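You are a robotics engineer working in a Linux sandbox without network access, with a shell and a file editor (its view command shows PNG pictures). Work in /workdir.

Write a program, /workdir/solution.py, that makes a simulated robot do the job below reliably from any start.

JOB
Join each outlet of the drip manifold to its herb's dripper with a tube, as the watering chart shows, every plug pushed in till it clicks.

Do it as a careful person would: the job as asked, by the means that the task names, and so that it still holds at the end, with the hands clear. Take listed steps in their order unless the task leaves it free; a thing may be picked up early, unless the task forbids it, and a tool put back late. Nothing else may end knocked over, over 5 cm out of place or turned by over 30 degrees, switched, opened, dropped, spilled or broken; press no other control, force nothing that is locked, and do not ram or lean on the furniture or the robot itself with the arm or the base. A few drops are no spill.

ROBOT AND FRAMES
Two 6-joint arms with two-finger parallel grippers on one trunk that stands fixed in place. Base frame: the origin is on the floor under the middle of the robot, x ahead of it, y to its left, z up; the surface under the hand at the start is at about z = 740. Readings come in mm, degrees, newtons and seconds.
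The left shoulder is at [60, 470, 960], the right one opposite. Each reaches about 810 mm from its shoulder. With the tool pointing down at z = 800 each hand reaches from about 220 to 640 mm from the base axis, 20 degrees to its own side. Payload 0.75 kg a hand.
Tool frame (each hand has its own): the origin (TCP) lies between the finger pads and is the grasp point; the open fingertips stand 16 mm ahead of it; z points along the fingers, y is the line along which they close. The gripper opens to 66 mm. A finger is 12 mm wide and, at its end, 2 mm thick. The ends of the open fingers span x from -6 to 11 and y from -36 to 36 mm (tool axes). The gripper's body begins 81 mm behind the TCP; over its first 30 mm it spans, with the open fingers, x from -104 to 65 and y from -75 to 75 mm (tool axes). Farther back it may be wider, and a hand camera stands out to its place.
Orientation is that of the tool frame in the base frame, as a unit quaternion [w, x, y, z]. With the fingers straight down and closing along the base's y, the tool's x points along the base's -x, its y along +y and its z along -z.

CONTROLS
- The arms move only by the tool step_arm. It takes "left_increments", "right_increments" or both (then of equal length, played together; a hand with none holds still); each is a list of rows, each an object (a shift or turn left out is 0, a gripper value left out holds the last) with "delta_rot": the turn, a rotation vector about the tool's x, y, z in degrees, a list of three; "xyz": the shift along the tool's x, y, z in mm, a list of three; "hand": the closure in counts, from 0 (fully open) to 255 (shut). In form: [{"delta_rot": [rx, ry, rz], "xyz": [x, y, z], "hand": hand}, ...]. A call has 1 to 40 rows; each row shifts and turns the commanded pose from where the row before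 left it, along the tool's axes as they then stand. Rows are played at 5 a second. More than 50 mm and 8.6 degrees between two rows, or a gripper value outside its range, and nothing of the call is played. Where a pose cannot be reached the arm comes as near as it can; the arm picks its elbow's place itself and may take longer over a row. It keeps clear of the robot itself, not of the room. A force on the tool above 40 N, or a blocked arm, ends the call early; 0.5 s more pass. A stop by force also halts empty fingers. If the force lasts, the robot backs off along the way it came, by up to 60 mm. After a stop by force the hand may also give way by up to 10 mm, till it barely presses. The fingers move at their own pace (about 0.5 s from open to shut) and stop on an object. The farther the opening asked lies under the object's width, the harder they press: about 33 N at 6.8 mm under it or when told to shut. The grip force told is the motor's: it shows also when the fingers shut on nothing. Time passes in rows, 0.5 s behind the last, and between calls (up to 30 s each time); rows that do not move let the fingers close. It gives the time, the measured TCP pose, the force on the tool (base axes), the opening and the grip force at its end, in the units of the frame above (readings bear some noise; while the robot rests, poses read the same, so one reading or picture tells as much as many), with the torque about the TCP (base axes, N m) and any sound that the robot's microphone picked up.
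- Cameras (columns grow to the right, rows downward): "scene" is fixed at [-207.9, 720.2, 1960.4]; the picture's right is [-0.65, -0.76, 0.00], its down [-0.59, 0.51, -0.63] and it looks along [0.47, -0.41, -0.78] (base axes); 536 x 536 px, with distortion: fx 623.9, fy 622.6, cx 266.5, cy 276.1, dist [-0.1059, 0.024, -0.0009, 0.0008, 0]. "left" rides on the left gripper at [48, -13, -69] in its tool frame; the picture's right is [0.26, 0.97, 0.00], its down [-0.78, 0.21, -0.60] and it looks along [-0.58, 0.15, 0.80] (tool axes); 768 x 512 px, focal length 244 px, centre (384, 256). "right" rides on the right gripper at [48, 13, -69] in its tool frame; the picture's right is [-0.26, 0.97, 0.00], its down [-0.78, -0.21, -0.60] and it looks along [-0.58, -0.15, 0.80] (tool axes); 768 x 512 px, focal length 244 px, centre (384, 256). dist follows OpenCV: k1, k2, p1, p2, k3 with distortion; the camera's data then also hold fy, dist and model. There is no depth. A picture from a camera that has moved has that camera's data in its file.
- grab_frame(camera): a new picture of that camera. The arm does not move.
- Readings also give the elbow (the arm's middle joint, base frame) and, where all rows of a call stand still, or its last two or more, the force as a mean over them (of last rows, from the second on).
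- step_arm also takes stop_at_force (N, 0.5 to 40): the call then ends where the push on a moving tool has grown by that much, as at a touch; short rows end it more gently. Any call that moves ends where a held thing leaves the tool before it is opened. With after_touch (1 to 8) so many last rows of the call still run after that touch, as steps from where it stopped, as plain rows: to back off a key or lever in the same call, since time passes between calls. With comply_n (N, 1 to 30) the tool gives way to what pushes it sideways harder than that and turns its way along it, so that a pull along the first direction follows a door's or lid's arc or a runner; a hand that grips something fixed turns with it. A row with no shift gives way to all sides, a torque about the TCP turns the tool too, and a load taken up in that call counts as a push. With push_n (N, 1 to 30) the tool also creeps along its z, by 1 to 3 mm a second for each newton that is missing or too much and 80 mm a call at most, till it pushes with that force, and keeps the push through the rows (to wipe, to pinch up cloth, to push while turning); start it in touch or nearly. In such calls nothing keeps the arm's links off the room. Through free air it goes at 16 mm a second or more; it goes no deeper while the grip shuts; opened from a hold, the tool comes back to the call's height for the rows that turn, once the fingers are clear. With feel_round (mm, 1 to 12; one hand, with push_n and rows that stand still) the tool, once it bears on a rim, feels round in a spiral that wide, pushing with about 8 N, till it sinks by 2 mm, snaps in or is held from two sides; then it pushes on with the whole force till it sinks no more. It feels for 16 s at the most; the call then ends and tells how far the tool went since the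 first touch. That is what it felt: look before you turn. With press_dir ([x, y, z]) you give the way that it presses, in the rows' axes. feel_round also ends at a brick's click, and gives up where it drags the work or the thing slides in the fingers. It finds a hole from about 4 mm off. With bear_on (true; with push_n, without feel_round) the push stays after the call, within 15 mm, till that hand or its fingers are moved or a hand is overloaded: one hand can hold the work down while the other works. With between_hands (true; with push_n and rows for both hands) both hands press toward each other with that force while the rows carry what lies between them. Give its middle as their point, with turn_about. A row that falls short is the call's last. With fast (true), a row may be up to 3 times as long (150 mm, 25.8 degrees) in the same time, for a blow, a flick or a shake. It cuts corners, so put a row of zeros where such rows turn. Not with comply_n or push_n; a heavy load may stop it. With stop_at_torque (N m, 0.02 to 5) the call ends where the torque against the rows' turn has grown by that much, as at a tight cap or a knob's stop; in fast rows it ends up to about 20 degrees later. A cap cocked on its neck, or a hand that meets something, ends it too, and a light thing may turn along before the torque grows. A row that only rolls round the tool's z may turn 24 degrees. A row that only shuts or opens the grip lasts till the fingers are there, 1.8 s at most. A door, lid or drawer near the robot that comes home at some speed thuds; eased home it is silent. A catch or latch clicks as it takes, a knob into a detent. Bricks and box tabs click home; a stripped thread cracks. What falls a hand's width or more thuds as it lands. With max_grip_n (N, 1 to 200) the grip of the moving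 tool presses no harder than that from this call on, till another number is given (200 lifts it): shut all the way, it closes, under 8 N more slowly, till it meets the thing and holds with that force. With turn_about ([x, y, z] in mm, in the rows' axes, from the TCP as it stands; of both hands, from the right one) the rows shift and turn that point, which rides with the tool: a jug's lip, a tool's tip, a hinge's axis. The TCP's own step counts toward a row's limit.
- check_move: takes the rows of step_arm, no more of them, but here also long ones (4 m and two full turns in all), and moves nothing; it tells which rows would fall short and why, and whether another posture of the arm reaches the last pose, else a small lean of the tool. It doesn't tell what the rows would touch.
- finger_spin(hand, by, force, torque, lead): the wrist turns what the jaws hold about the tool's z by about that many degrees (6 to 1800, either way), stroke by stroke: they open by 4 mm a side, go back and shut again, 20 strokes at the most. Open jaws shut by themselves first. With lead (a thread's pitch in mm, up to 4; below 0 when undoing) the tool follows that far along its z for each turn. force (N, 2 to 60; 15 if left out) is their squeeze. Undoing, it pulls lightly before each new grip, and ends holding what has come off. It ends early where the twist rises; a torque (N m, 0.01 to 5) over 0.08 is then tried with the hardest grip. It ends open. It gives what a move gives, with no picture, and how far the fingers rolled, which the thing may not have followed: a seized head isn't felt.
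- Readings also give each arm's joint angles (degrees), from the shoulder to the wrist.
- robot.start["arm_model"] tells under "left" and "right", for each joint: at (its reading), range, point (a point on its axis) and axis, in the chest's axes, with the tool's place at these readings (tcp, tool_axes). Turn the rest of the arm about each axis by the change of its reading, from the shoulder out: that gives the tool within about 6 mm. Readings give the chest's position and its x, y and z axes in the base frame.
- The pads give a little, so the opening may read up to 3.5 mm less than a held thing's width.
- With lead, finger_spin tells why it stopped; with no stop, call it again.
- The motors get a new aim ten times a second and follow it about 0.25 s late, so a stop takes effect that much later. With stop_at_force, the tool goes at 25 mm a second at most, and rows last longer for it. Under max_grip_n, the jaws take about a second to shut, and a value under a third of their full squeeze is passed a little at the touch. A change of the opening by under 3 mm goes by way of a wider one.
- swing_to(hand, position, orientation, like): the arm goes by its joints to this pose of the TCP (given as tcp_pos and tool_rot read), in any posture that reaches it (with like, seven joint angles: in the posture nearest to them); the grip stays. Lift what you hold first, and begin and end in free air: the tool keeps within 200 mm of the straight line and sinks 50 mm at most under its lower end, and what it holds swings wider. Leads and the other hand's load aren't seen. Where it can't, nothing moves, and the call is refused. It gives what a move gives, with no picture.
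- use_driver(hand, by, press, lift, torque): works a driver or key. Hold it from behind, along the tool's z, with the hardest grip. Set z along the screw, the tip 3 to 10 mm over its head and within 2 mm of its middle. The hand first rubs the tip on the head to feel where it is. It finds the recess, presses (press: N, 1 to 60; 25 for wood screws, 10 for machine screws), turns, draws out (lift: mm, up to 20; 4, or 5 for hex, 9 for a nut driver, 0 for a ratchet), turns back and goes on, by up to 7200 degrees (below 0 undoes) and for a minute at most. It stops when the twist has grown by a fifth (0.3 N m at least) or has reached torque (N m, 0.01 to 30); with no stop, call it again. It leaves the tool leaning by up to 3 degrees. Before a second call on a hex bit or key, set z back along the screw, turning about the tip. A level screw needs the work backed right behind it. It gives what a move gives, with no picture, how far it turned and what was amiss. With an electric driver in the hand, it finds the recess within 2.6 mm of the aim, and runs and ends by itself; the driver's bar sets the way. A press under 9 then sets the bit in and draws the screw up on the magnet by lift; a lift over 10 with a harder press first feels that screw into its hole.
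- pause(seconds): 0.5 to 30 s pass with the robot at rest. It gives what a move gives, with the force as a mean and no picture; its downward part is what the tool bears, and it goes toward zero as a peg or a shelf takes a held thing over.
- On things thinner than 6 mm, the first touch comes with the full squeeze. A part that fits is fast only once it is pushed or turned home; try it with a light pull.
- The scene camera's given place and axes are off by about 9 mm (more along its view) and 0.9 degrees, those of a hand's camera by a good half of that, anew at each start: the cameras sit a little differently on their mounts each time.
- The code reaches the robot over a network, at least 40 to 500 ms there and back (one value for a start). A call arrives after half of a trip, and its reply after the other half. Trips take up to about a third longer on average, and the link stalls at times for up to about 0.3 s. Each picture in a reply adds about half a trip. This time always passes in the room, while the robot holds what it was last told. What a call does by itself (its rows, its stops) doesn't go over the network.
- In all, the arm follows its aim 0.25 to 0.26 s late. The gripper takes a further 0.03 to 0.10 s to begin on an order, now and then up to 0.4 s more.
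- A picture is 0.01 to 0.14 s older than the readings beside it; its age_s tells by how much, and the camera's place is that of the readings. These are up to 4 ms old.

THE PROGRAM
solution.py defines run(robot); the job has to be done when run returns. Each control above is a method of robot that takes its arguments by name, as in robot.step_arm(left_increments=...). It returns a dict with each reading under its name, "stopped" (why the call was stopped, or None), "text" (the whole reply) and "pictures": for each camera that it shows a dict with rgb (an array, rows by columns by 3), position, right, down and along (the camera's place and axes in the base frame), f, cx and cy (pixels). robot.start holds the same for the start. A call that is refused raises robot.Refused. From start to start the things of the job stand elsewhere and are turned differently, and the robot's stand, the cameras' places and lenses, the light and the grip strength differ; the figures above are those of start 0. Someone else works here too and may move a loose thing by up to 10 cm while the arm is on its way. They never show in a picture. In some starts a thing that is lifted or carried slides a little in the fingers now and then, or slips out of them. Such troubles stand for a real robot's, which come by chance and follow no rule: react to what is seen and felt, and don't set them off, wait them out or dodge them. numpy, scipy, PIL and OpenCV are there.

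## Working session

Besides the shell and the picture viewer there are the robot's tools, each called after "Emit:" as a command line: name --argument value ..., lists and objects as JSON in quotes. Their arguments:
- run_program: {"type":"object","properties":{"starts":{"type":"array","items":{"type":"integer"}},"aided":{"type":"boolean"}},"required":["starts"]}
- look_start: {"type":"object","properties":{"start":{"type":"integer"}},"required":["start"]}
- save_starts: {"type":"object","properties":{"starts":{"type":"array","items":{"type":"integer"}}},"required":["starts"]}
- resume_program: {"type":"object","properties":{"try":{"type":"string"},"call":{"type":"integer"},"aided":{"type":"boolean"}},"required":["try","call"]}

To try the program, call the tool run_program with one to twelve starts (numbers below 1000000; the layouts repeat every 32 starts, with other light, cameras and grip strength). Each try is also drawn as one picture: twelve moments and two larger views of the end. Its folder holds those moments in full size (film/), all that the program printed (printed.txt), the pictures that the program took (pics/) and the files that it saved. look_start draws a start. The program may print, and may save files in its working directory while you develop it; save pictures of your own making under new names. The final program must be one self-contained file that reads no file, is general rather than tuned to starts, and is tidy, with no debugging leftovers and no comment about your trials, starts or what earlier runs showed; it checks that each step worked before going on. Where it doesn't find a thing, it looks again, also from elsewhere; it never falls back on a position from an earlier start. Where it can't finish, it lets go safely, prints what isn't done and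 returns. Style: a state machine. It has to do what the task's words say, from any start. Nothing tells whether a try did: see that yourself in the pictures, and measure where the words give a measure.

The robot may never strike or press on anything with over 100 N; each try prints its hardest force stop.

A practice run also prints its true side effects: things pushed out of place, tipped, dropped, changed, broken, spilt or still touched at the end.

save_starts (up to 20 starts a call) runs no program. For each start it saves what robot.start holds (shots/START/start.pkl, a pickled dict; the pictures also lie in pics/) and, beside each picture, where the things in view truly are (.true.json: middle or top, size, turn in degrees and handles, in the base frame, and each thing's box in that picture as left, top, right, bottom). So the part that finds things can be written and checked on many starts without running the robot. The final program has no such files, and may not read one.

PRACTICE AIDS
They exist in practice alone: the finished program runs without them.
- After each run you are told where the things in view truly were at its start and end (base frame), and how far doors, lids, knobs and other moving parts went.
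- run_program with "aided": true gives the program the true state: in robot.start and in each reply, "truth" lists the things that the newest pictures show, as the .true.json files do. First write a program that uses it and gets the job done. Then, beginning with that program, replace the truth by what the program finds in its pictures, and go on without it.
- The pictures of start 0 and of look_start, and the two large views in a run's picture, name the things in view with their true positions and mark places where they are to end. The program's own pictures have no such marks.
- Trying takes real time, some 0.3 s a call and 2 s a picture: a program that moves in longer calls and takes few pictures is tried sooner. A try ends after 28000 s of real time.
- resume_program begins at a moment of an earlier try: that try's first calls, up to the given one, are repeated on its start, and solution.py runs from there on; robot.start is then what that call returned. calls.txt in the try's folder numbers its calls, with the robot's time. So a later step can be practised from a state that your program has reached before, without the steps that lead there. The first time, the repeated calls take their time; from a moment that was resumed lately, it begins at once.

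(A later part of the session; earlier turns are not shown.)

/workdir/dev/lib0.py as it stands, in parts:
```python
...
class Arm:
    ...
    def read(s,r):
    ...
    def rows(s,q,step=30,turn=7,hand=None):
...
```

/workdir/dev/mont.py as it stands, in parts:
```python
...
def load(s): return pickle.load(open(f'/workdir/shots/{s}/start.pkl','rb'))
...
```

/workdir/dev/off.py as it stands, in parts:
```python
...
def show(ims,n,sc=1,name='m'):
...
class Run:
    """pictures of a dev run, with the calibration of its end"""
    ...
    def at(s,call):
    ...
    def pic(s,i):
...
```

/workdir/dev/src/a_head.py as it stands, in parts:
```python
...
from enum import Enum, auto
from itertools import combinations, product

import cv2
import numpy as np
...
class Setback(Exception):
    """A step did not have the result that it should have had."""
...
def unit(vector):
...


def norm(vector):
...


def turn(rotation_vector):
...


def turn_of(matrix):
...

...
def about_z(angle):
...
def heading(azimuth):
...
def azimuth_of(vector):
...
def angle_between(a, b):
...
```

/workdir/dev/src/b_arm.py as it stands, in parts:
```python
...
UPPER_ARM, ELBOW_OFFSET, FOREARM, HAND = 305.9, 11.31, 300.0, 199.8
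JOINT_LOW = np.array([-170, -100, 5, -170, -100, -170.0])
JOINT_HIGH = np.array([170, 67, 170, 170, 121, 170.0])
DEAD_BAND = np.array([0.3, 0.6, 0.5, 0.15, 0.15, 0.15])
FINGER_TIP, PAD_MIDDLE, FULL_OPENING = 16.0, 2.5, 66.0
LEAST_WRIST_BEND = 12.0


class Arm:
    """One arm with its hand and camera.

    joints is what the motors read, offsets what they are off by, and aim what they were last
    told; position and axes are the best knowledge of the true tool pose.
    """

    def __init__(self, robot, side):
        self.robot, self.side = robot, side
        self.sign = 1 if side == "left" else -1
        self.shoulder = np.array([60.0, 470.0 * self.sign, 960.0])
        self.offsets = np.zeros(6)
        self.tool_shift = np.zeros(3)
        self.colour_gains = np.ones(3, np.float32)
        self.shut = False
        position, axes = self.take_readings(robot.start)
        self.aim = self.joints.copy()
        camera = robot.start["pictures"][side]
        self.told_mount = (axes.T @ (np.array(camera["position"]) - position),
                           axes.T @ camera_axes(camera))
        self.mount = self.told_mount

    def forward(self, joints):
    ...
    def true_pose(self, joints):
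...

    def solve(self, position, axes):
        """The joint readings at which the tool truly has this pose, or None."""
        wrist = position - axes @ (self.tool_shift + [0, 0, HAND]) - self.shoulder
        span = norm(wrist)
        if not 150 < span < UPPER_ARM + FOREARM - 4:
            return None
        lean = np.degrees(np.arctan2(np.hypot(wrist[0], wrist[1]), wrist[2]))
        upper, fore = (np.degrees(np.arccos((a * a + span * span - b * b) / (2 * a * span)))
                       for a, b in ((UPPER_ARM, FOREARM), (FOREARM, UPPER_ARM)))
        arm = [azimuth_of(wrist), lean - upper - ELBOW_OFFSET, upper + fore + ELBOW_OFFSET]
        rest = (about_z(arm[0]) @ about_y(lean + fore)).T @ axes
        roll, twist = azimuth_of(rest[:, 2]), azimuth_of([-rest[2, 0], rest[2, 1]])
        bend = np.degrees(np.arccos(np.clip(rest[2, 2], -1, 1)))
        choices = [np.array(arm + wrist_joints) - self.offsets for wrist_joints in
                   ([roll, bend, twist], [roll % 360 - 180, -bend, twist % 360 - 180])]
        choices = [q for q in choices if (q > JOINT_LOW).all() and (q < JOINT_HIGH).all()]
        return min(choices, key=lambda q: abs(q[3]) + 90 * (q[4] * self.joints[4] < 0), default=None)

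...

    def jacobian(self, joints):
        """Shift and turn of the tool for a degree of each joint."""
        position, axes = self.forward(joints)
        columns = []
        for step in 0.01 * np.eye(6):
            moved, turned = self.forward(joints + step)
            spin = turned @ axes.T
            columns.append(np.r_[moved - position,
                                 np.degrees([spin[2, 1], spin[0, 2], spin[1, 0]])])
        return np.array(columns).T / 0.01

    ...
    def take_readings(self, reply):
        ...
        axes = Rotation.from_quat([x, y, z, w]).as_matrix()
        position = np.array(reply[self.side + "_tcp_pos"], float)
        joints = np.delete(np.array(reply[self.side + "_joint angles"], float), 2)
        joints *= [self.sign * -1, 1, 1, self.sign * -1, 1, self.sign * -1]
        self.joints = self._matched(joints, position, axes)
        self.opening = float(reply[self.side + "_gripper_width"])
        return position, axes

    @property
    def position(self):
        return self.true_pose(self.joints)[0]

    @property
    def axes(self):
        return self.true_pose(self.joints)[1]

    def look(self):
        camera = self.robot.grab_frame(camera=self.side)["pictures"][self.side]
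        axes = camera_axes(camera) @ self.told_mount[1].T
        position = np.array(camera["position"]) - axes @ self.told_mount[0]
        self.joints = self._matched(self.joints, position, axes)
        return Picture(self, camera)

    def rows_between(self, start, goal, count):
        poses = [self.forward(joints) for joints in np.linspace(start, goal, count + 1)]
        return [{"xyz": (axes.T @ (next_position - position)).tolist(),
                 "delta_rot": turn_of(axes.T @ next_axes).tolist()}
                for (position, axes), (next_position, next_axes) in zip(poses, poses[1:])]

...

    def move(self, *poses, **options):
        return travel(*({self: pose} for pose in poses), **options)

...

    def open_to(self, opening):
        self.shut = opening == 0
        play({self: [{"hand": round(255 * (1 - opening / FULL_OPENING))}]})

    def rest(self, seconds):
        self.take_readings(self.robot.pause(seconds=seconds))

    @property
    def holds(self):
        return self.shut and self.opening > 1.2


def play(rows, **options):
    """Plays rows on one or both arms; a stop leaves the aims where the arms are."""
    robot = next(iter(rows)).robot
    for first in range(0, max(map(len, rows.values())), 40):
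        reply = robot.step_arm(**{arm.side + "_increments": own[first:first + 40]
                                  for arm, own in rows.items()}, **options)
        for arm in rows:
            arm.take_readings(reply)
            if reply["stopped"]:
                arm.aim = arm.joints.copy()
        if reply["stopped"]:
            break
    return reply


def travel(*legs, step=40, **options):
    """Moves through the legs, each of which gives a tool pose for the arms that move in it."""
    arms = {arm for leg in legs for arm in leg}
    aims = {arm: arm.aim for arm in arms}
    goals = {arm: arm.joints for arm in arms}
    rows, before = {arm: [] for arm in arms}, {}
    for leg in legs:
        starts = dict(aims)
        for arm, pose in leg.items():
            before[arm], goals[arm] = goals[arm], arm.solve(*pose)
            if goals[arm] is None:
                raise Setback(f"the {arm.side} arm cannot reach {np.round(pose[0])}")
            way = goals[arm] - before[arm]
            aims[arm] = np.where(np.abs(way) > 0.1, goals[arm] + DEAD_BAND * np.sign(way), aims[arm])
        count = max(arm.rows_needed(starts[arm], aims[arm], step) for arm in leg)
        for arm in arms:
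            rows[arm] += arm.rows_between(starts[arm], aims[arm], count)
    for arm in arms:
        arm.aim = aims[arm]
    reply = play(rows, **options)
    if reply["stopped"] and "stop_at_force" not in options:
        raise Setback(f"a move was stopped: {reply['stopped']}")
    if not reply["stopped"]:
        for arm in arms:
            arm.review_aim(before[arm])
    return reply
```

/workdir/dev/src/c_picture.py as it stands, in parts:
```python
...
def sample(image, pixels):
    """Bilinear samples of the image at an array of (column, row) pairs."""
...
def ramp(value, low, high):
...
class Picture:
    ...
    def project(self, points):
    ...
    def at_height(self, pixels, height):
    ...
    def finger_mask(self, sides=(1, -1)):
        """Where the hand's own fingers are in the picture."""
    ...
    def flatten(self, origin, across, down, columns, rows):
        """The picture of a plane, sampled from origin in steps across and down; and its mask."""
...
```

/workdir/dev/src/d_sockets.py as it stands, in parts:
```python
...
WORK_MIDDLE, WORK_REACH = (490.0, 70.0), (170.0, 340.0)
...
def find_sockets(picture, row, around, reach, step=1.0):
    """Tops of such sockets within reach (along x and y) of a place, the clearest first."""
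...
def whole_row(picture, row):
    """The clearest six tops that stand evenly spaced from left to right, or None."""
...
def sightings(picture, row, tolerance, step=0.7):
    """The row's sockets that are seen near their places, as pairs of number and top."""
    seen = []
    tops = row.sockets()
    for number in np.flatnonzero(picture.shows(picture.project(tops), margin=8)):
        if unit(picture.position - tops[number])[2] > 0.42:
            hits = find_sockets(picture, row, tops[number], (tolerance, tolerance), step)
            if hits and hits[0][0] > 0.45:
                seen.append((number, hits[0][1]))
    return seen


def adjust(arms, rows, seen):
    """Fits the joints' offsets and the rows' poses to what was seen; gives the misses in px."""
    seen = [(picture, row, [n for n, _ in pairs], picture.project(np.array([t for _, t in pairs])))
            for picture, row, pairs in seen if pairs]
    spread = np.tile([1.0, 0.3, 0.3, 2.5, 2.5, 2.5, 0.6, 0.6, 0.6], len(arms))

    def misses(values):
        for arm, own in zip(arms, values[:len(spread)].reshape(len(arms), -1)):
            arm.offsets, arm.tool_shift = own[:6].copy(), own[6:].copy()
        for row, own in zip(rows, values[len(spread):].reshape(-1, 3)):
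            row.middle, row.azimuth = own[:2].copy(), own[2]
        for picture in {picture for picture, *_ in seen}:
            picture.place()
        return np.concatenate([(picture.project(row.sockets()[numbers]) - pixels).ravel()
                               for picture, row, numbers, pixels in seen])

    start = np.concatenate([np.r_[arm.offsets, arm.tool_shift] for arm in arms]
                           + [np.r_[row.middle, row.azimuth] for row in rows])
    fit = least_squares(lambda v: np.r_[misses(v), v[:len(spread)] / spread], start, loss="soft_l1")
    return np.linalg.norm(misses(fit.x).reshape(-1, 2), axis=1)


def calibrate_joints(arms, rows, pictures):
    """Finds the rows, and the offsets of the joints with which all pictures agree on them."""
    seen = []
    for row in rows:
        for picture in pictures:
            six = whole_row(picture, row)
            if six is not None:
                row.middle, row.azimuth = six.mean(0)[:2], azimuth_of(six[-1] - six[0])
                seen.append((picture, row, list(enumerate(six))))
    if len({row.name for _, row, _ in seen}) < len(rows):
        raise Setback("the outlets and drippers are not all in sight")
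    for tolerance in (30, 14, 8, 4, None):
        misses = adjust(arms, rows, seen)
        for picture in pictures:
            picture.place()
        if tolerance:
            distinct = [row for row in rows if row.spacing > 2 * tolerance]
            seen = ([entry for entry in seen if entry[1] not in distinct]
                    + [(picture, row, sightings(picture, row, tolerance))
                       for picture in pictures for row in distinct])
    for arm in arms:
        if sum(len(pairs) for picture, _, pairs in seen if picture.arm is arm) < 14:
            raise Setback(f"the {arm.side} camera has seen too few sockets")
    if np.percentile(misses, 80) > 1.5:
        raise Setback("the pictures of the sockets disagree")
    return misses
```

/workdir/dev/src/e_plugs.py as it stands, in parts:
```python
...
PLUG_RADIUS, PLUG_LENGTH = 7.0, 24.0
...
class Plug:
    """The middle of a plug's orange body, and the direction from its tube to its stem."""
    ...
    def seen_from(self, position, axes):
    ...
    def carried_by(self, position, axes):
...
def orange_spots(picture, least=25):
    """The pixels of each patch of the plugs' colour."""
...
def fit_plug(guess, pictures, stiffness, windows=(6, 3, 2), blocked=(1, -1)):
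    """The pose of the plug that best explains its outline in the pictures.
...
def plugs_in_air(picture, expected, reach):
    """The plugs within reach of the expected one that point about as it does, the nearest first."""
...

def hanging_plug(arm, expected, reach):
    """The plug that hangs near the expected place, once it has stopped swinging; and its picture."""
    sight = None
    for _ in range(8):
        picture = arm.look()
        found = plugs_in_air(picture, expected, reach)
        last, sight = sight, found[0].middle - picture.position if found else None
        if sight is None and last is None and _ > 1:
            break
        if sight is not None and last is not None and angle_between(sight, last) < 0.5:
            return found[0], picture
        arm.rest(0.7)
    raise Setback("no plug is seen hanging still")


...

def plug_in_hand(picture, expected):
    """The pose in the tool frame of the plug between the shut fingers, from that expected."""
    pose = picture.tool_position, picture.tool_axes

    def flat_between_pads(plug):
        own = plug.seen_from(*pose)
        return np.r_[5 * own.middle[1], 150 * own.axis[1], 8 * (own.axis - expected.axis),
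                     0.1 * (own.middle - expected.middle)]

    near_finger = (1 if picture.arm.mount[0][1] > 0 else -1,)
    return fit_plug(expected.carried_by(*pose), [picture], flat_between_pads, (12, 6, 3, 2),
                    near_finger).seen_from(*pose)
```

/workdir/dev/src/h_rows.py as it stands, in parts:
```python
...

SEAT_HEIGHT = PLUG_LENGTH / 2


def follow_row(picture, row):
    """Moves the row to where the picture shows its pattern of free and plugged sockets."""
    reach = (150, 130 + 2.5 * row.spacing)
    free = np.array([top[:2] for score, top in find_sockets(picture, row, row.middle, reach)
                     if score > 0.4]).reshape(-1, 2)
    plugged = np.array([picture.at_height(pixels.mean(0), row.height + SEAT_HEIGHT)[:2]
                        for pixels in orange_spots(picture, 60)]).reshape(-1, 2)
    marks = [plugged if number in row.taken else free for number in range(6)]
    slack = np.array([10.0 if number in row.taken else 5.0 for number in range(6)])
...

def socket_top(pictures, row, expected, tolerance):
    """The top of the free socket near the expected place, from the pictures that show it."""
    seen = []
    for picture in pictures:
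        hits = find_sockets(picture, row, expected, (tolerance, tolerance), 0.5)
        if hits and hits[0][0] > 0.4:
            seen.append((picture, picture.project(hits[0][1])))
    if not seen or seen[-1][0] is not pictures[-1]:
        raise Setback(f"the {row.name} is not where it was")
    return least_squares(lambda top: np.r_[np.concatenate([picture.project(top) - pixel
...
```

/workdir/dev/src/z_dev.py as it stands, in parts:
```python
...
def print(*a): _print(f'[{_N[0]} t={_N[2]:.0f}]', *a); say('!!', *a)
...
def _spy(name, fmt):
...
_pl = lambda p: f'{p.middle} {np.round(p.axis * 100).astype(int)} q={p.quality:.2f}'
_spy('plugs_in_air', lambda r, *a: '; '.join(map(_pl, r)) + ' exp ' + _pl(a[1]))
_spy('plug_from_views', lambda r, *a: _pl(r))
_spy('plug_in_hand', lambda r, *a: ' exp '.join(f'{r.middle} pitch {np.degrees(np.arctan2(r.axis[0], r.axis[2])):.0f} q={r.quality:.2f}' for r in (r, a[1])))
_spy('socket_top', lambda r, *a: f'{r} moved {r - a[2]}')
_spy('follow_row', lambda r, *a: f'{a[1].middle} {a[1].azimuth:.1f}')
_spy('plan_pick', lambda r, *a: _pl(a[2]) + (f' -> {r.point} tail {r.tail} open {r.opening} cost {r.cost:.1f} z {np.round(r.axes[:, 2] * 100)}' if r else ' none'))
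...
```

View /workdir/dev/m.png

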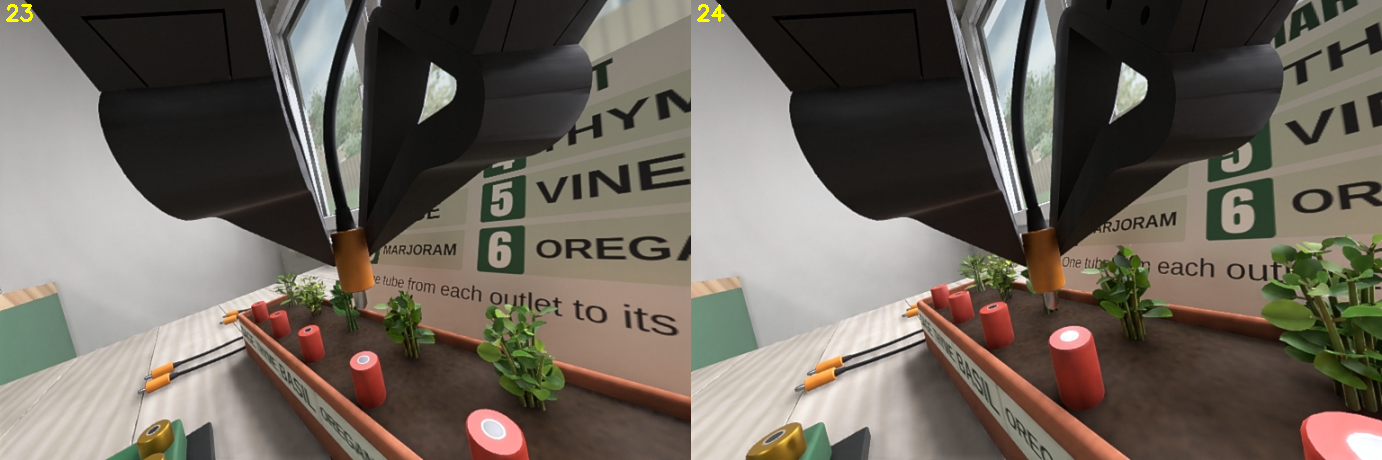

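```bash
cd /workdir/dev; sed -i '2,3d' t1.py; grep -o '"name": "drip manifold"[^}]*}' /workdir/shots/0/pics/*scene.true.json | head -1; python -c "
import json,glob
d=json.load(open(glob.glob('/workdir/shots/0/pics/*scene.true.json')[0])); print(type(d), list(d)[:5]); print([t for k in d for t in (d[k] if isinstance(d[k],list) else []) if isinstance(t,dict) and 'mani' in t.get('name','')])"; python t1.py
```

```text
<class 'dict'> ['time_s', 'things']
[]
25 Plug(middle=array([ 6.54, -0.39, 13.25]), axis=array([0.86, 0.01, 0.51]), quality=0.6666666666666666)
26 Plug(middle=array([ 6.27, -0.55, 14.22]), axis=array([0.82, 0.02, 0.57]), quality=0.7777777777777778)
27 Plug(middle=array([ 6.61, -0.2 , 13.31]), axis=array([0.87, 0.01, 0.5 ]), quality=0.5555555555555556)
35 Plug(middle=array([ 6.75, -0.2 , 12.35]), axis=array([0.83, 0.02, 0.56]), quality=0.8055555555555556)
36 Plug(middle=array([ 9.2 , -0.04, 10.48]), axis=array([0.96, 0.02, 0.26]), quality=0.6666666666666666)
[294.37  21.53 893.15] [ 0.99 -0.15  0.04] [ 0.83 -0.   -0.56]
[(0.8279470205307007, array([441.62,  78.95, 789.  ])), (0.6739422678947449, array([440.65, -23.72, 789.  ])), (0.4840031564235687, array([440.95,  44.48, 789.  ])), (0.4784063696861267, array([440.64,  10.4 , 789.  ])), (0.3118535876274109, array([421.98,  12.09, 789.  ]))]
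```

View /workdir/dev/m.png

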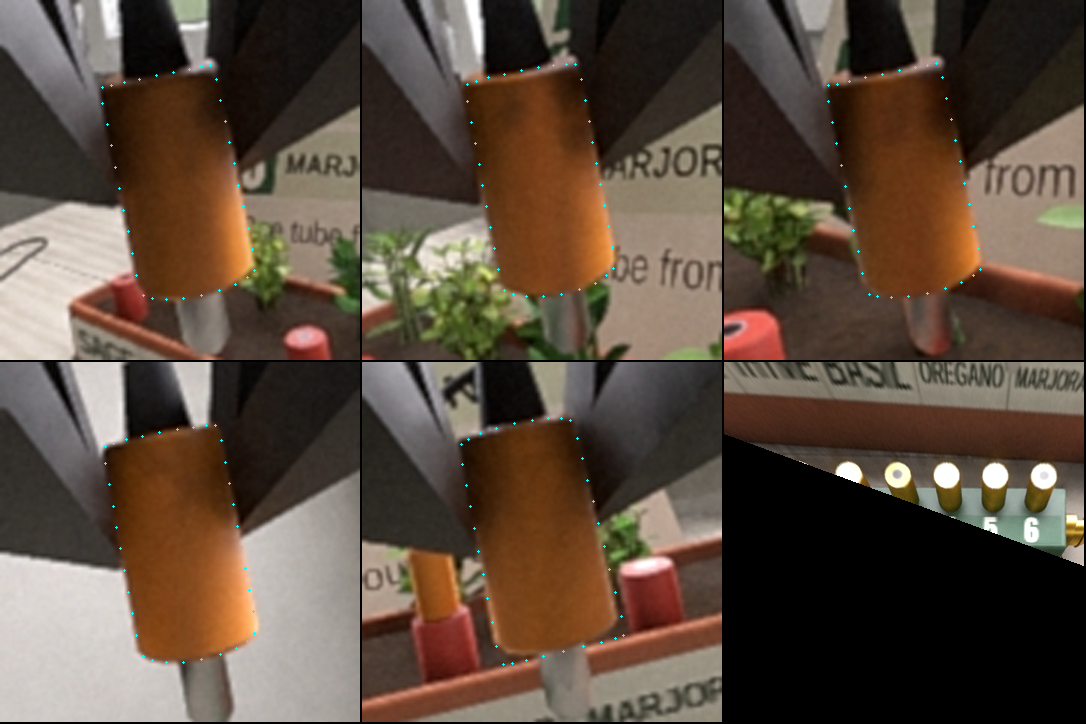

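```bash
cd /workdir/dev; cat > t1.py <<'EOF'
exec(open('off.py').read())
R=Run('021_start0'); ims=[]
j=R.at(30)
for i in (4,5,6,9,10,11):
    p=R.pic(i); six=whole_row(p,j.outlets); print(i,None if six is None else six[:,:2].round().tolist())
    print('   ',[(round(s,2),*t[:2].round()) for s,t in find_sockets(p,j.outlets,WORK_MIDDLE,WORK_REACH)])
    im,sh=p.flatten(np.array([540,260,789.]),[0,-.8,0],[-.8,0,0],450,260); ims.append(im*sh[...,None])
show(ims,3)
EOF
python t1.py | sed 's/np.float64//g'
```

```text
4 None
    [(0.62, (440.0), (-24.0)), (0.54, (440.0), (10.0)), (0.51, (440.0), (44.0)), (0.33, (618.0), (-108.0)), (0.31, (650.0), (-62.0)), (0.31, (615.0), (291.0))]
5 [[440.0, 147.0], [440.0, 113.0], [440.0, 79.0], [440.0, 45.0], [440.0, 11.0], [440.0, -23.0]]
    [(0.87, (440.0), (79.0)), (0.87, (440.0), (45.0)), (0.87, (440.0), (113.0)), (0.86, (440.0), (11.0)), (0.84, (440.0), (-23.0)), (0.82, (440.0), (147.0)), (0.41, (588.0), (43.0)), (0.35, (416.0), (105.0)), (0.32, (585.0), (-42.0)), (0.32, (623.0), (-114.0))]
6 None
    [(0.43, (588.0), (36.0))]
9 None
    [(0.66, (440.0), (147.0)), (0.61, (440.0), (113.0)), (0.56, (440.0), (79.0)), (0.52, (440.0), (45.0)), (0.47, (440.0), (10.0)), (0.44, (418.0), (5.0)), (0.38, (440.0), (-25.0)), (0.37, (422.0), (127.0)), (0.36, (630.0), (125.0)), (0.34, (419.0), (35.0)), (0.31, (419.0), (64.0)), (0.31, (626.0), (174.0))]
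10 [[440.0, 146.0], [440.0, 112.0], [440.0, 78.0], [440.0, 44.0], [440.0, 10.0], [440.0, -24.0]]
    [(0.9, (440.0), (10.0)), (0.9, (440.0), (44.0)), (0.9, (440.0), (-24.0)), (0.89, (440.0), (78.0)), (0.88, (440.0), (112.0)), (0.88, (440.0), (146.0)), (0.34, (418.0), (112.0)), (0.3, (621.0), (-39.0))]
11 None
    [(0.35, (622.0), (-162.0)), (0.34, (621.0), (-79.0)), (0.34, (628.0), (183.0))]
```

View /workdir/dev/m.png

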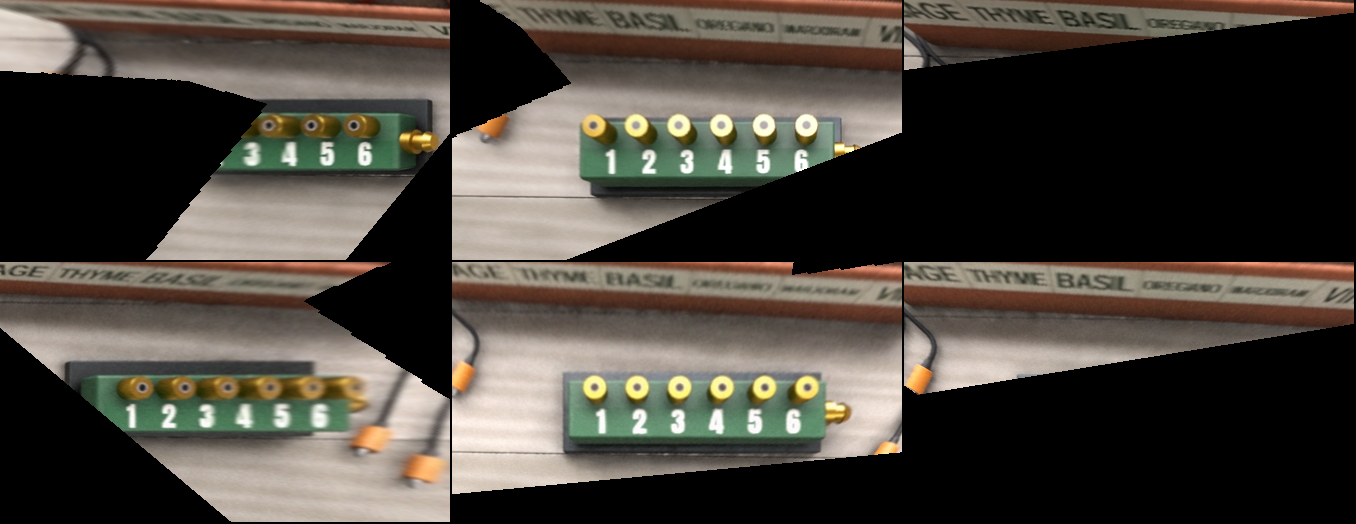

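```bash
cd /workdir/dev; cat > t1.py <<'EOF'
exec(open('off.py').read())
R=Run('021_start0'); ims=[]
j=R.at(30)
for a in (j.left,j.right): a.offsets=np.zeros(6); a.tool_shift=np.zeros(3)
idx=(0,2,4,5,6,1,3,9,10,11)
P=[R.pic(i) for i in idx]
_a=adjust
def adjust(arms,rows,seen):
    print([(idx[P.index(p)],r.name[0],''.join(str(n) for n,_ in pr)) for p,r,pr in seen if pr])
    m=_a(arms,rows,seen); print('  ->',[r.middle for r in rows],[a.offsets for a in arms],np.percentile(m,[50,80,100])); return m
calibrate_joints((j.right,j.left),[j.outlets,j.drippers],P)
EOF
python t1.py | sed 's/np.float64//g; s/array//g'
```

```text
[(5, 'o', '012345'), (10, 'o', '012345'), (5, 'd', '012345'), (6, 'd', '012345')]
  -> [([442.11,  62.21]), ([552.  ,  70.01])] [([-0.28,  0.14,  0.09, -2.02,  0.45,  0.45]), ([ 0.16, -0.06, -0.05, -2.21, -2.24, -5.89])] [0.13 0.19 0.48]
[(5, 'o', '012345'), (10, 'o', '012345'), (2, 'd', '5'), (4, 'd', '345'), (5, 'd', '012345'), (6, 'd', '012345'), (3, 'd', '0123'), (9, 'd', '0123'), (10, 'd', '23'), (11, 'd', '012345')]
  -> [([436.98,  76.89]), ([554.69,  67.59])] [([-0.65,  0.12,  0.12, -1.86,  0.37,  0.42]), ([ 0.17,  0.23, -0.56, -2.32, -2.29, -5.83])] [ 0.91  5.68 10.24]
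[(2, 'd', '5'), (4, 'd', '345'), (5, 'd', '012345'), (6, 'd', '012345'), (1, 'o', '5'), (3, 'd', '0123'), (9, 'd', '0123'), (10, 'o', '5'), (10, 'd', '23'), (11, 'd', '012345')]
  -> [([442.56,  95.26]), ([550.73,  69.88])] [([-0.22,  0.04,  0.18, -1.9 ,  0.52,  0.45]), ([-0.01, -0.19,  0.12, -2.15, -2.38, -5.98])] [0.28 0.5  1.36]
[(2, 'd', '5'), (4, 'o', '45'), (4, 'd', '345'), (5, 'o', '12345'), (5, 'd', '012345'), (6, 'd', '012345'), (1, 'o', '12345'), (3, 'd', '0123'), (9, 'o', '12345'), (9, 'd', '0123'), (10, 'o', '12345'), (10, 'd', '23'), (11, 'd', '012345')]
  -> [([440.03,  95.71]), ([550.  ,  69.67])] [([-0.18, -0.02,  0.27, -1.88,  0.54,  0.51]), ([-0.09, -0.24,  0.2 , -2.14, -2.35, -6.06])] [0.35 0.53 1.12]
[(2, 'd', '5'), (4, 'o', '45'), (4, 'd', '345'), (5, 'o', '12345'), (5, 'd', '012345'), (6, 'd', '012345'), (1, 'o', '12345'), (3, 'd', '0123'), (9, 'o', '12345'), (9, 'd', '0123'), (10, 'o', '12345'), (10, 'd', '23'), (11, 'd', '012345')]
  -> [([440.04,  95.7 ]), ([550.02,  69.66])] [([-0.18, -0.02,  0.27, -1.88,  0.54,  0.5 ]), ([-0.09, -0.25,  0.2 , -2.14, -2.35, -6.06])] [0.34 0.53 1.09]
```

```bash
cd /workdir/dev; cat > t1.py <<'EOF'
exec(open('off.py').read())
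R=Run('021_start0')
for k,(n,d) in sorted(R.states.items()): print(k,n,*[(s[0],d['arms'][s]['joints'].round().astype(int).tolist()) for s in ('left','right')])
for i,d in enumerate(R.log):
    if i>12: print(i,d['call'],d['side'],d['joints'].round().astype(int))
EOF
python t1.py
```

```text
0 SURVEY ('l', [-17, 12, 81, 0, 88, -17]) ('r', [58, 43, 43, 0, 95, 57])
26 FETCH ('l', [-24, -20, 118, 2, 67, -10]) ('r', [41, -10, 108, -7, 68, 29])
38 PRESENT ('l', [10, -26, 98, -10, 89, 34]) ('r', [41, -10, 108, -7, 68, 29])
40 TAKE ('l', [-64, 10, 64, 10, 65, -3]) ('r', [41, -10, 108, -6, 68, 28])
61 CARRY ('l', [-64, 10, 64, 10, 65, -3]) ('r', [55, 4, 116, -4, 6, 4])
62 INSERT ('l', [-45, 19, 62, 2, 57, 6]) ('r', [39, 38, 82, 86, 20, -96])
71 PRESENT ('l', [-45, 19, 62, 2, 57, 6]) ('r', [39, 31, 101, 134, 20, -142])
74 TAKE ('l', [-48, 19, 114, 37, -27, -20]) ('r', [34, 7, 117, 70, 40, -102])
93 CARRY ('l', [-24, -20, 117, 4, 69, -4]) ('r', [44, 35, 101, 121, 45, -143])
94 INSERT ('l', [-24, -20, 117, 4, 69, -4]) ('r', [73, 42, 77, -63, 60, 107])
1000000 DONE ('l', [-24, -20, 117, 4, 69, -4]) ('r', [73, 42, 77, -63, 61, 107])
13 29 left [ -8  -6 109   1  77  13]
14 31 left [  1  10 122   2  51 -11]
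15 33 left [  1  20 125   2  38 -11]
16 42 right [ 57 -20 136  -4  13   6]
17 44 right [ 57 -20 136  -1  12   3]
18 46 right [ 57 -20 136  -1  12   3]
19 48 right [ 45   1 119  58  20 -69]
20 50 right [ 45   1 119  58  20 -70]
21 52 right [ 55  -2 122   5   9  -5]
22 55 right [ 56   6 108  -4  22   3]
23 57 right [54 11 97  6 38 -3]
24 59 right [ 55   4 116  -3   6   3]
25 61 right [ 55   4 116  -4   6   4]
26 63 right [ 39  38  83  86  20 -96]
27 65 right [ 43  49  67  53  14 -59]
28 70 right [  41   44   84  129   17 -136]
29 76 right [ 36  10 114  69  38 -99]
30 78 right [ 36  10 114  69  38 -99]
31 80 right [ 40  35  83  62  47 -94]
32 82 right [ 40  35  83  61  47 -94]
33 84 right [ 45  26  97  68  32 -92]
34 89 right [  44   34  101  121   45 -143]
35 91 right [  44   35  101  121   45 -143]
36 95 right [ 73  42  77 -63  61 107]
```

```bash
cd /workdir/dev/src && cat > ../ed.py <<'EOF'
def sub(f,a,b):
    f='/workdir/dev/src/'+f; s=open(f).read(); assert s.count(a)==1,(f,a,s.count(a)); open(f,'w').write(s.replace(a,b))
def cut(f,a,b,new):
    """replace from the start of a up to the start of b (None: the end)"""
    f='/workdir/dev/src/'+f; s=open(f).read(); assert s.count(a)==1,(f,a,s.count(a)); i=s.index(a); j=len(s) if b is None else s.index(b,i+1); open(f,'w').write(s[:i]+new+s[j:])
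EOF
python - <<'EOF'
exec(open('/workdir/dev/ed.py').read())
# ---- arm
sub('b_arm.py','''    def solve(self, position, axes):
        """The joint readings at which the tool truly has this pose, or None."""''','''    def solutions(self, position, axes):
        """The joint readings at which the tool truly has this pose."""''')
sub('b_arm.py','''UPPER_ARM + FOREARM - 4:
            return None''','''UPPER_ARM + FOREARM - 4:
            return []''')
cut('b_arm.py','        choices = [q for q in choices if','    def jacobian','''        return [joints for joints in choices if (joints > JOINT_LOW).all() and (joints < JOINT_HIGH).all()]

    def reaches(self, position, axes, least_bend=LEAST_WRIST_BEND):
        return any(abs(joints[4]) >= least_bend for joints in self.solutions(position, axes))

    def route(self, start, position, axes):
        """Joint readings along a nearly straight way from those at start to this pose."""
        first_position, first_axes = self.true_pose(start)
        shift, spin = position - first_position, turn_of(axes @ first_axes.T)
        count = int(max(norm(shift) / 70, norm(spin) / 20)) + 1
        ways = [(0, [start])]
        for share in np.arange(1, count + 1) / count:
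            choices = self.solutions(first_position + share * shift, turn(share * spin) @ first_axes)
            ways = [min(((cost + norm(joints - way[-1]) ** 2, way + [joints]) for cost, way in ways),
                        key=itemgetter(0)) for joints in choices] or ways
        way = min(ways, key=lambda way: way[0] + 0.3 * way[1][-1][3] ** 2)[1]
        if not choices or (count == 1 and abs(way[1][4] - start[4]) > 50):
            raise Setback(f"the {self.side} arm has no way to {np.round(position)}")
        return way[1:]

''')
cut('b_arm.py','    def rows_between','    def move(','''    def rows_through(self, way):
        poses = [self.forward(joints) for joints in way]
        return [{"xyz": (axes.T @ (next_position - position)).tolist(),
                 "delta_rot": turn_of(axes.T @ next_axes).tolist()}
                for (position, axes), (next_position, next_axes) in zip(poses, poses[1:])]

    def row_counts(self, way, step):
        """How many rows it takes to get to each point of the way."""
        counts, pieces = [0], 4
        for start, goal in zip(way, way[1:]):
            sizes = [max(norm(row["xyz"]) / step, norm(row["delta_rot"]) / 6.5)
                     for row in self.rows_through(np.linspace(start, goal, pieces + 1))]
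            counts.append(counts[-1] + max(pieces * max(sizes), np.abs(goal - start).max() / 10, 0.01))
        return counts

    def review_aim(self, before):
        """Draws the aim toward where it must lie for friction to leave the joints as they are."""
        moved = self.joints - before
        likely = np.where(np.abs(moved) > 0.3, self.joints + DEAD_BAND * np.sign(moved),
                          np.clip(self.aim, self.joints - DEAD_BAND, self.joints + DEAD_BAND))
        self.aim = likely if np.abs(likely - self.aim).max() > 3 else 0.6 * likely + 0.4 * self.aim

''')
cut('b_arm.py','    for leg in legs:\n        starts','    for arm in arms:\n        arm.aim = aims[arm]','''    for leg in legs:
        ways = {arm: [aims[arm]] for arm in arms}
        for arm, pose in leg.items():
            for joints in arm.route(goals[arm], *pose):
                before[arm], goals[arm], change = goals[arm], joints, joints - goals[arm]
                aims[arm] = np.where(np.abs(change) > 0.1, joints + DEAD_BAND * np.sign(change), aims[arm])
                ways[arm].append(aims[arm])
        counts = {arm: arm.row_counts(ways[arm], step) for arm in arms}
        total = int(max(own[-1] for own in counts.values())) + 1
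        for arm in arms:
            moments = np.linspace(0, counts[arm][-1], total + 1)
            rows[arm] += arm.rows_through(np.transpose([np.interp(moments, counts[arm], joint)
                                                        for joint in np.transpose(ways[arm])]))
''')
cut('b_arm.py','    def open_to','def play','''    def open_to(self, opening):
        self.load = None
        play({self: [{"hand": round(255 * (1 - opening / FULL_OPENING))}]})

    def rest(self, seconds):
        self.take_readings(self.robot.pause(seconds=seconds))

    @property
    def holds(self):
        """Whether the fingers are still as far apart as the load needs."""
        low, high = PLUG_OPENING if self.by_plug else TUBE_OPENING
        return self.load is not None and low < self.opening < high


''')
sub('b_arm.py','        self.shut = False\n','        self.load, self.by_plug = None, False\n')
sub('b_arm.py','LEAST_WRIST_BEND = 12.0\n','LEAST_WRIST_BEND = 12.0\nTUBE_OPENING, PLUG_OPENING = (1.2, 6.0), (10.0, 15.5)\n')
sub('b_arm.py','''    told; position and axes are the best knowledge of the true tool pose.
''','''    told; position and axes are the best knowledge of the true tool pose. load is the pose, in
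    the tool frame, of the plug that is held: by itself (by_plug) or by the tube behind it.
''')
sub('b_arm.py','''    def look(self):''','''    @property
    def pose(self):
        return self.true_pose(self.joints)

    def look(self):''')
sub('a_head.py','from itertools import combinations, product\n','from itertools import combinations, product\nfrom operator import itemgetter\n')
# ---- sockets: keep pixels
sub('d_sockets.py','''as pairs of number and top."""''','''as pairs of number and pixel."""''')
sub('d_sockets.py','seen.append((number, hits[0][1]))','seen.append((number, picture.project(hits[0][1])))')
sub('d_sockets.py','''picture.project(np.array([t for _, t in pairs])))''','''np.array([pixel for _, pixel in pairs]))''')
sub('d_sockets.py','list(enumerate(six))','list(enumerate(picture.project(six)))')
# ---- plugs
cut('e_plugs.py','def hanging_plug','def plug_in_hand','''def sight_plug(arm, expected, reach):
    """A view of the hanging plug: the place of the camera, and the plug as seen from there."""
    for _ in range(3):
        picture = arm.look()
        found = plugs_in_air(picture, expected, reach)
        if found:
            return picture.position, found[0]
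        arm.rest(1)
    raise Setback("the hanging plug is not seen")


def sight_still_plug(arm, expected, reach):
    """A view of the hanging plug once it has stopped swinging."""
    camera, plug = sight_plug(arm, expected, reach)
    for _ in range(8):
        arm.rest(0.5)
        before, (camera, plug) = plug, sight_plug(arm, expected, reach)
        if angle_between(plug.middle - camera, before.middle - camera) < 0.5:
            return camera, plug
    raise Setback("the hanging plug does not come to rest")


def merged(views):
    """One plug from several views; each tells far more across its line of sight than along it."""
    def blend(vectors, trust):
        sights = [unit(plug.middle - camera) for camera, plug in views]
        weights = [np.eye(3) - (1 - trust) * np.outer(sight, sight) for sight in sights]
        weights[-1] = 4 * weights[-1] - 3 * trust * np.outer(sights[-1], sights[-1])
        return np.linalg.solve(sum(weights), sum(map(np.matmul, weights, vectors)))

    return Plug(blend([plug.middle for _, plug in views], 0.02),
                unit(blend([plug.axis for _, plug in views], 0.15)))


''')
cut('e_plugs.py','    near_finger = (1 if',None,'''    near_finger = (1 if picture.arm.mount[0][1] > 0 else -1,)
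    same, slid = (fit_plug(expected.carried_by(*pose), [picture], flat_between_pads, windows, near_finger)
                  for windows in ((4, 3, 2), (14, 7, 3, 2)))
    plug = (slid if slid.quality > same.quality + 0.08 else same).seen_from(*pose)
    if plug.quality < 0.35:
        raise Setback("the plug is not clearly seen between the fingers")
    if norm(plug.middle - expected.middle) < 3 and angle_between(plug.axis, expected.axis) < 9:
        return Plug((plug.middle + expected.middle) / 2, unit(plug.axis + expected.axis), plug.quality)
    return plug
''')
sub('e_plugs.py','''                     0.1 * (own.middle - expected.middle)]''','''                     0.2 * (own.middle - expected.middle)]''')
# ---- rows
cut('h_rows.py','def follow_row','def socket_top','''def green(rgb):
    return ramp((rgb[..., 1] - rgb[..., 0]) / (rgb[..., 1] + 12), 0.08, 0.2)


def follow_manifold(picture, row):
    """Moves the outlets to where the picture shows them, free or plugged, and their green block."""
    free = np.array([top[:2] for score, top in find_sockets(picture, row, row.middle, (150, 215))
                     if score > 0.35]).reshape(-1, 2)
    plugged = np.array([picture.at_height(pixels.mean(0), row.height + SEAT_HEIGHT)[:2]
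                        for pixels in orange_spots(picture, 60)]).reshape(-1, 2)
    marks = [plugged if number in row.taken else free for number in range(6)]
    slack = np.array([10.0 if number in row.taken else 5.0 for number in range(6)])
    steps = (np.arange(6) - 2.5) * row.spacing
    greenness = (2 * green(cv2.GaussianBlur(picture.rgb, (0, 0), 1)) - 1) * (1 - picture.finger_mask())
    block_ends = np.array([[end * (BLOCK_HALF_LENGTH + beyond), -ahead, BLOCK_TOP] for end in (-1, 1)
                           for beyond in (-28, -21, -14, -7, 7, 14, 21, 28) for ahead in (0, 12, 22, 32)])
    on_block = np.sign(BLOCK_HALF_LENGTH - np.abs(block_ends[:, 0]))

    def agreement(middle, azimuth):
        tops = middle + steps[:, None] * heading(azimuth)[:2]
        gaps = np.array([np.linalg.norm(own - top, axis=1).min(initial=99) for own, top in zip(marks, tops)])
        pixels = picture.project(np.r_[middle, 0] + block_ends @ about_z(azimuth).T)
        inside = ((pixels > 0) & (pixels < picture.size - 1)).all(1)
        return (ramp(gaps / slack, 2, 0.6).sum() + 5 * (sample(greenness, pixels) * on_block * inside).mean()
                - 0.6 * ramp(norm(middle - row.middle), 8, 24) - abs(azimuth - row.azimuth) / 60)

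    poses = [(row.middle, row.azimuth)]
    for first, second in combinations(range(6), 2):
        for a, b in product(marks[first], marks[second]):
            azimuth = azimuth_of(b - a)
            if abs(norm(b - a) - (steps[second] - steps[first])) < 8 and abs(azimuth + 90) < 50:
                middle = (a + b - (steps[first] + steps[second]) * heading(azimuth)[:2]) / 2
                poses.append((middle, azimuth))
    scores = np.array([agreement(*pose) for pose in poses])
    best = 0 if scores[0] > scores.max() - 0.4 else scores.argmax()
    rival = max((score for score, (middle, _) in zip(scores, poses) if norm(middle - poses[best][0]) > 20),
                default=0)
    if scores[best] < max(3.5, rival + 1):
        raise Setback("the outlets are not clearly in sight")
    row.middle, row.azimuth = poses[best]
    return scores[best], rival


''')
sub('h_rows.py','SEAT_HEIGHT = PLUG_LENGTH / 2\n','SEAT_HEIGHT = PLUG_LENGTH / 2\nBLOCK_HALF_LENGTH, BLOCK_TOP = 107.0, 775.0\n')
sub('h_rows.py','hits[0][0] > 0.4:','hits[0][0] > 0.32:')
sub('z_dev.py','''_spy('plug_from_views', lambda r, *a: _pl(r))''','''_spy('merged', lambda r, *a: _pl(r))''')
sub('z_dev.py','''_spy('follow_row', lambda r, *a: f'{a[1].middle} {a[1].azimuth:.1f}')''','''_spy('follow_manifold', lambda r, *a: f'{a[1].middle} {a[1].azimuth:.1f} {np.array(r)}')''')
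EOF
cd ..; cat > t1.py <<'EOF'
exec(open('off.py').read())
R=Run('021_start0'); j=R.at(30)
for a in (j.left,j.right): a.offsets=np.zeros(6); a.tool_shift=np.zeros(3)
P=[R.pic(i) for i in (0,2,4,5,6,1,3,9,10,11)]
calibrate_joints((j.right,j.left),[j.outlets,j.drippers],P); print(j.outlets.middle)
m=j.outlets.middle.copy()
for i in (4,5,9,10,16,22,29,31,36):
    p=R.pic(i)
    for d in (0,34,-68):
        j.outlets.middle,j.outlets.azimuth=m+[0,d],-90
        try: r=follow_manifold(p,j.outlets); print(i,d,j.outlets.middle,round(j.outlets.azimuth,1),np.array(r))
        except Setback as e: print(i,d,e)
EOF
python t1.py
```

```text
[439.89  61.68]
4 0 [439.89  61.68] -90 [3.95 2.66]
4 34 the outlets are not clearly in sight
4 -68 the outlets are not clearly in sight
5 0 [439.89  61.68] -90 [8.1  4.22]
5 34 [439.95  62.04] -89.8 [7.51 4.82]
5 -68 [439.95  62.04] -89.8 [7.51 4.22]
9 0 [439.89  61.68] -90 [7.37 4.49]
9 34 [439.57  60.88] -89.7 [6.83 5.09]
9 -68 [439.57  60.88] -89.7 [6.83 4.49]
10 0 [439.89  61.68] -90 [8.8  4.08]
10 34 [439.86  61.17] -89.9 [8.28 4.71]
10 -68 [439.86  61.17] -89.9 [8.28 4.16]
16 0 [439.89  61.68] -90 [8.15 4.35]
16 34 [438.47  61.5 ] -89.5 [7.65 4.75]
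16 -68 [438.47  61.5 ] -89.5 [7.65 4.35]
22 0 [439.89  61.68] -90 [7.47 4.42]
22 34 [439.48  62.04] -89.8 [6.84 5.02]
22 -68 [439.48  62.04] -89.8 [6.84 4.42]
29 0 [439.89  61.68] -90 [5.71 3.66]
29 34 [440.46  62.56] -89.9 [5.12 3.66]
29 -68 the outlets are not clearly in sight
31 0 [439.89  61.68] -90 [6.63 4.4 ]
31 34 [439.54  62.95] -89.9 [6.03 5.  ]
31 -68 [439.54  62.95] -89.9 [6.03 4.4 ]
36 0 [439.89  61.68] -90 [4.89 3.4 ]
36 34 the outlets are not clearly in sight
36 -68 the outlets are not clearly in sight
```

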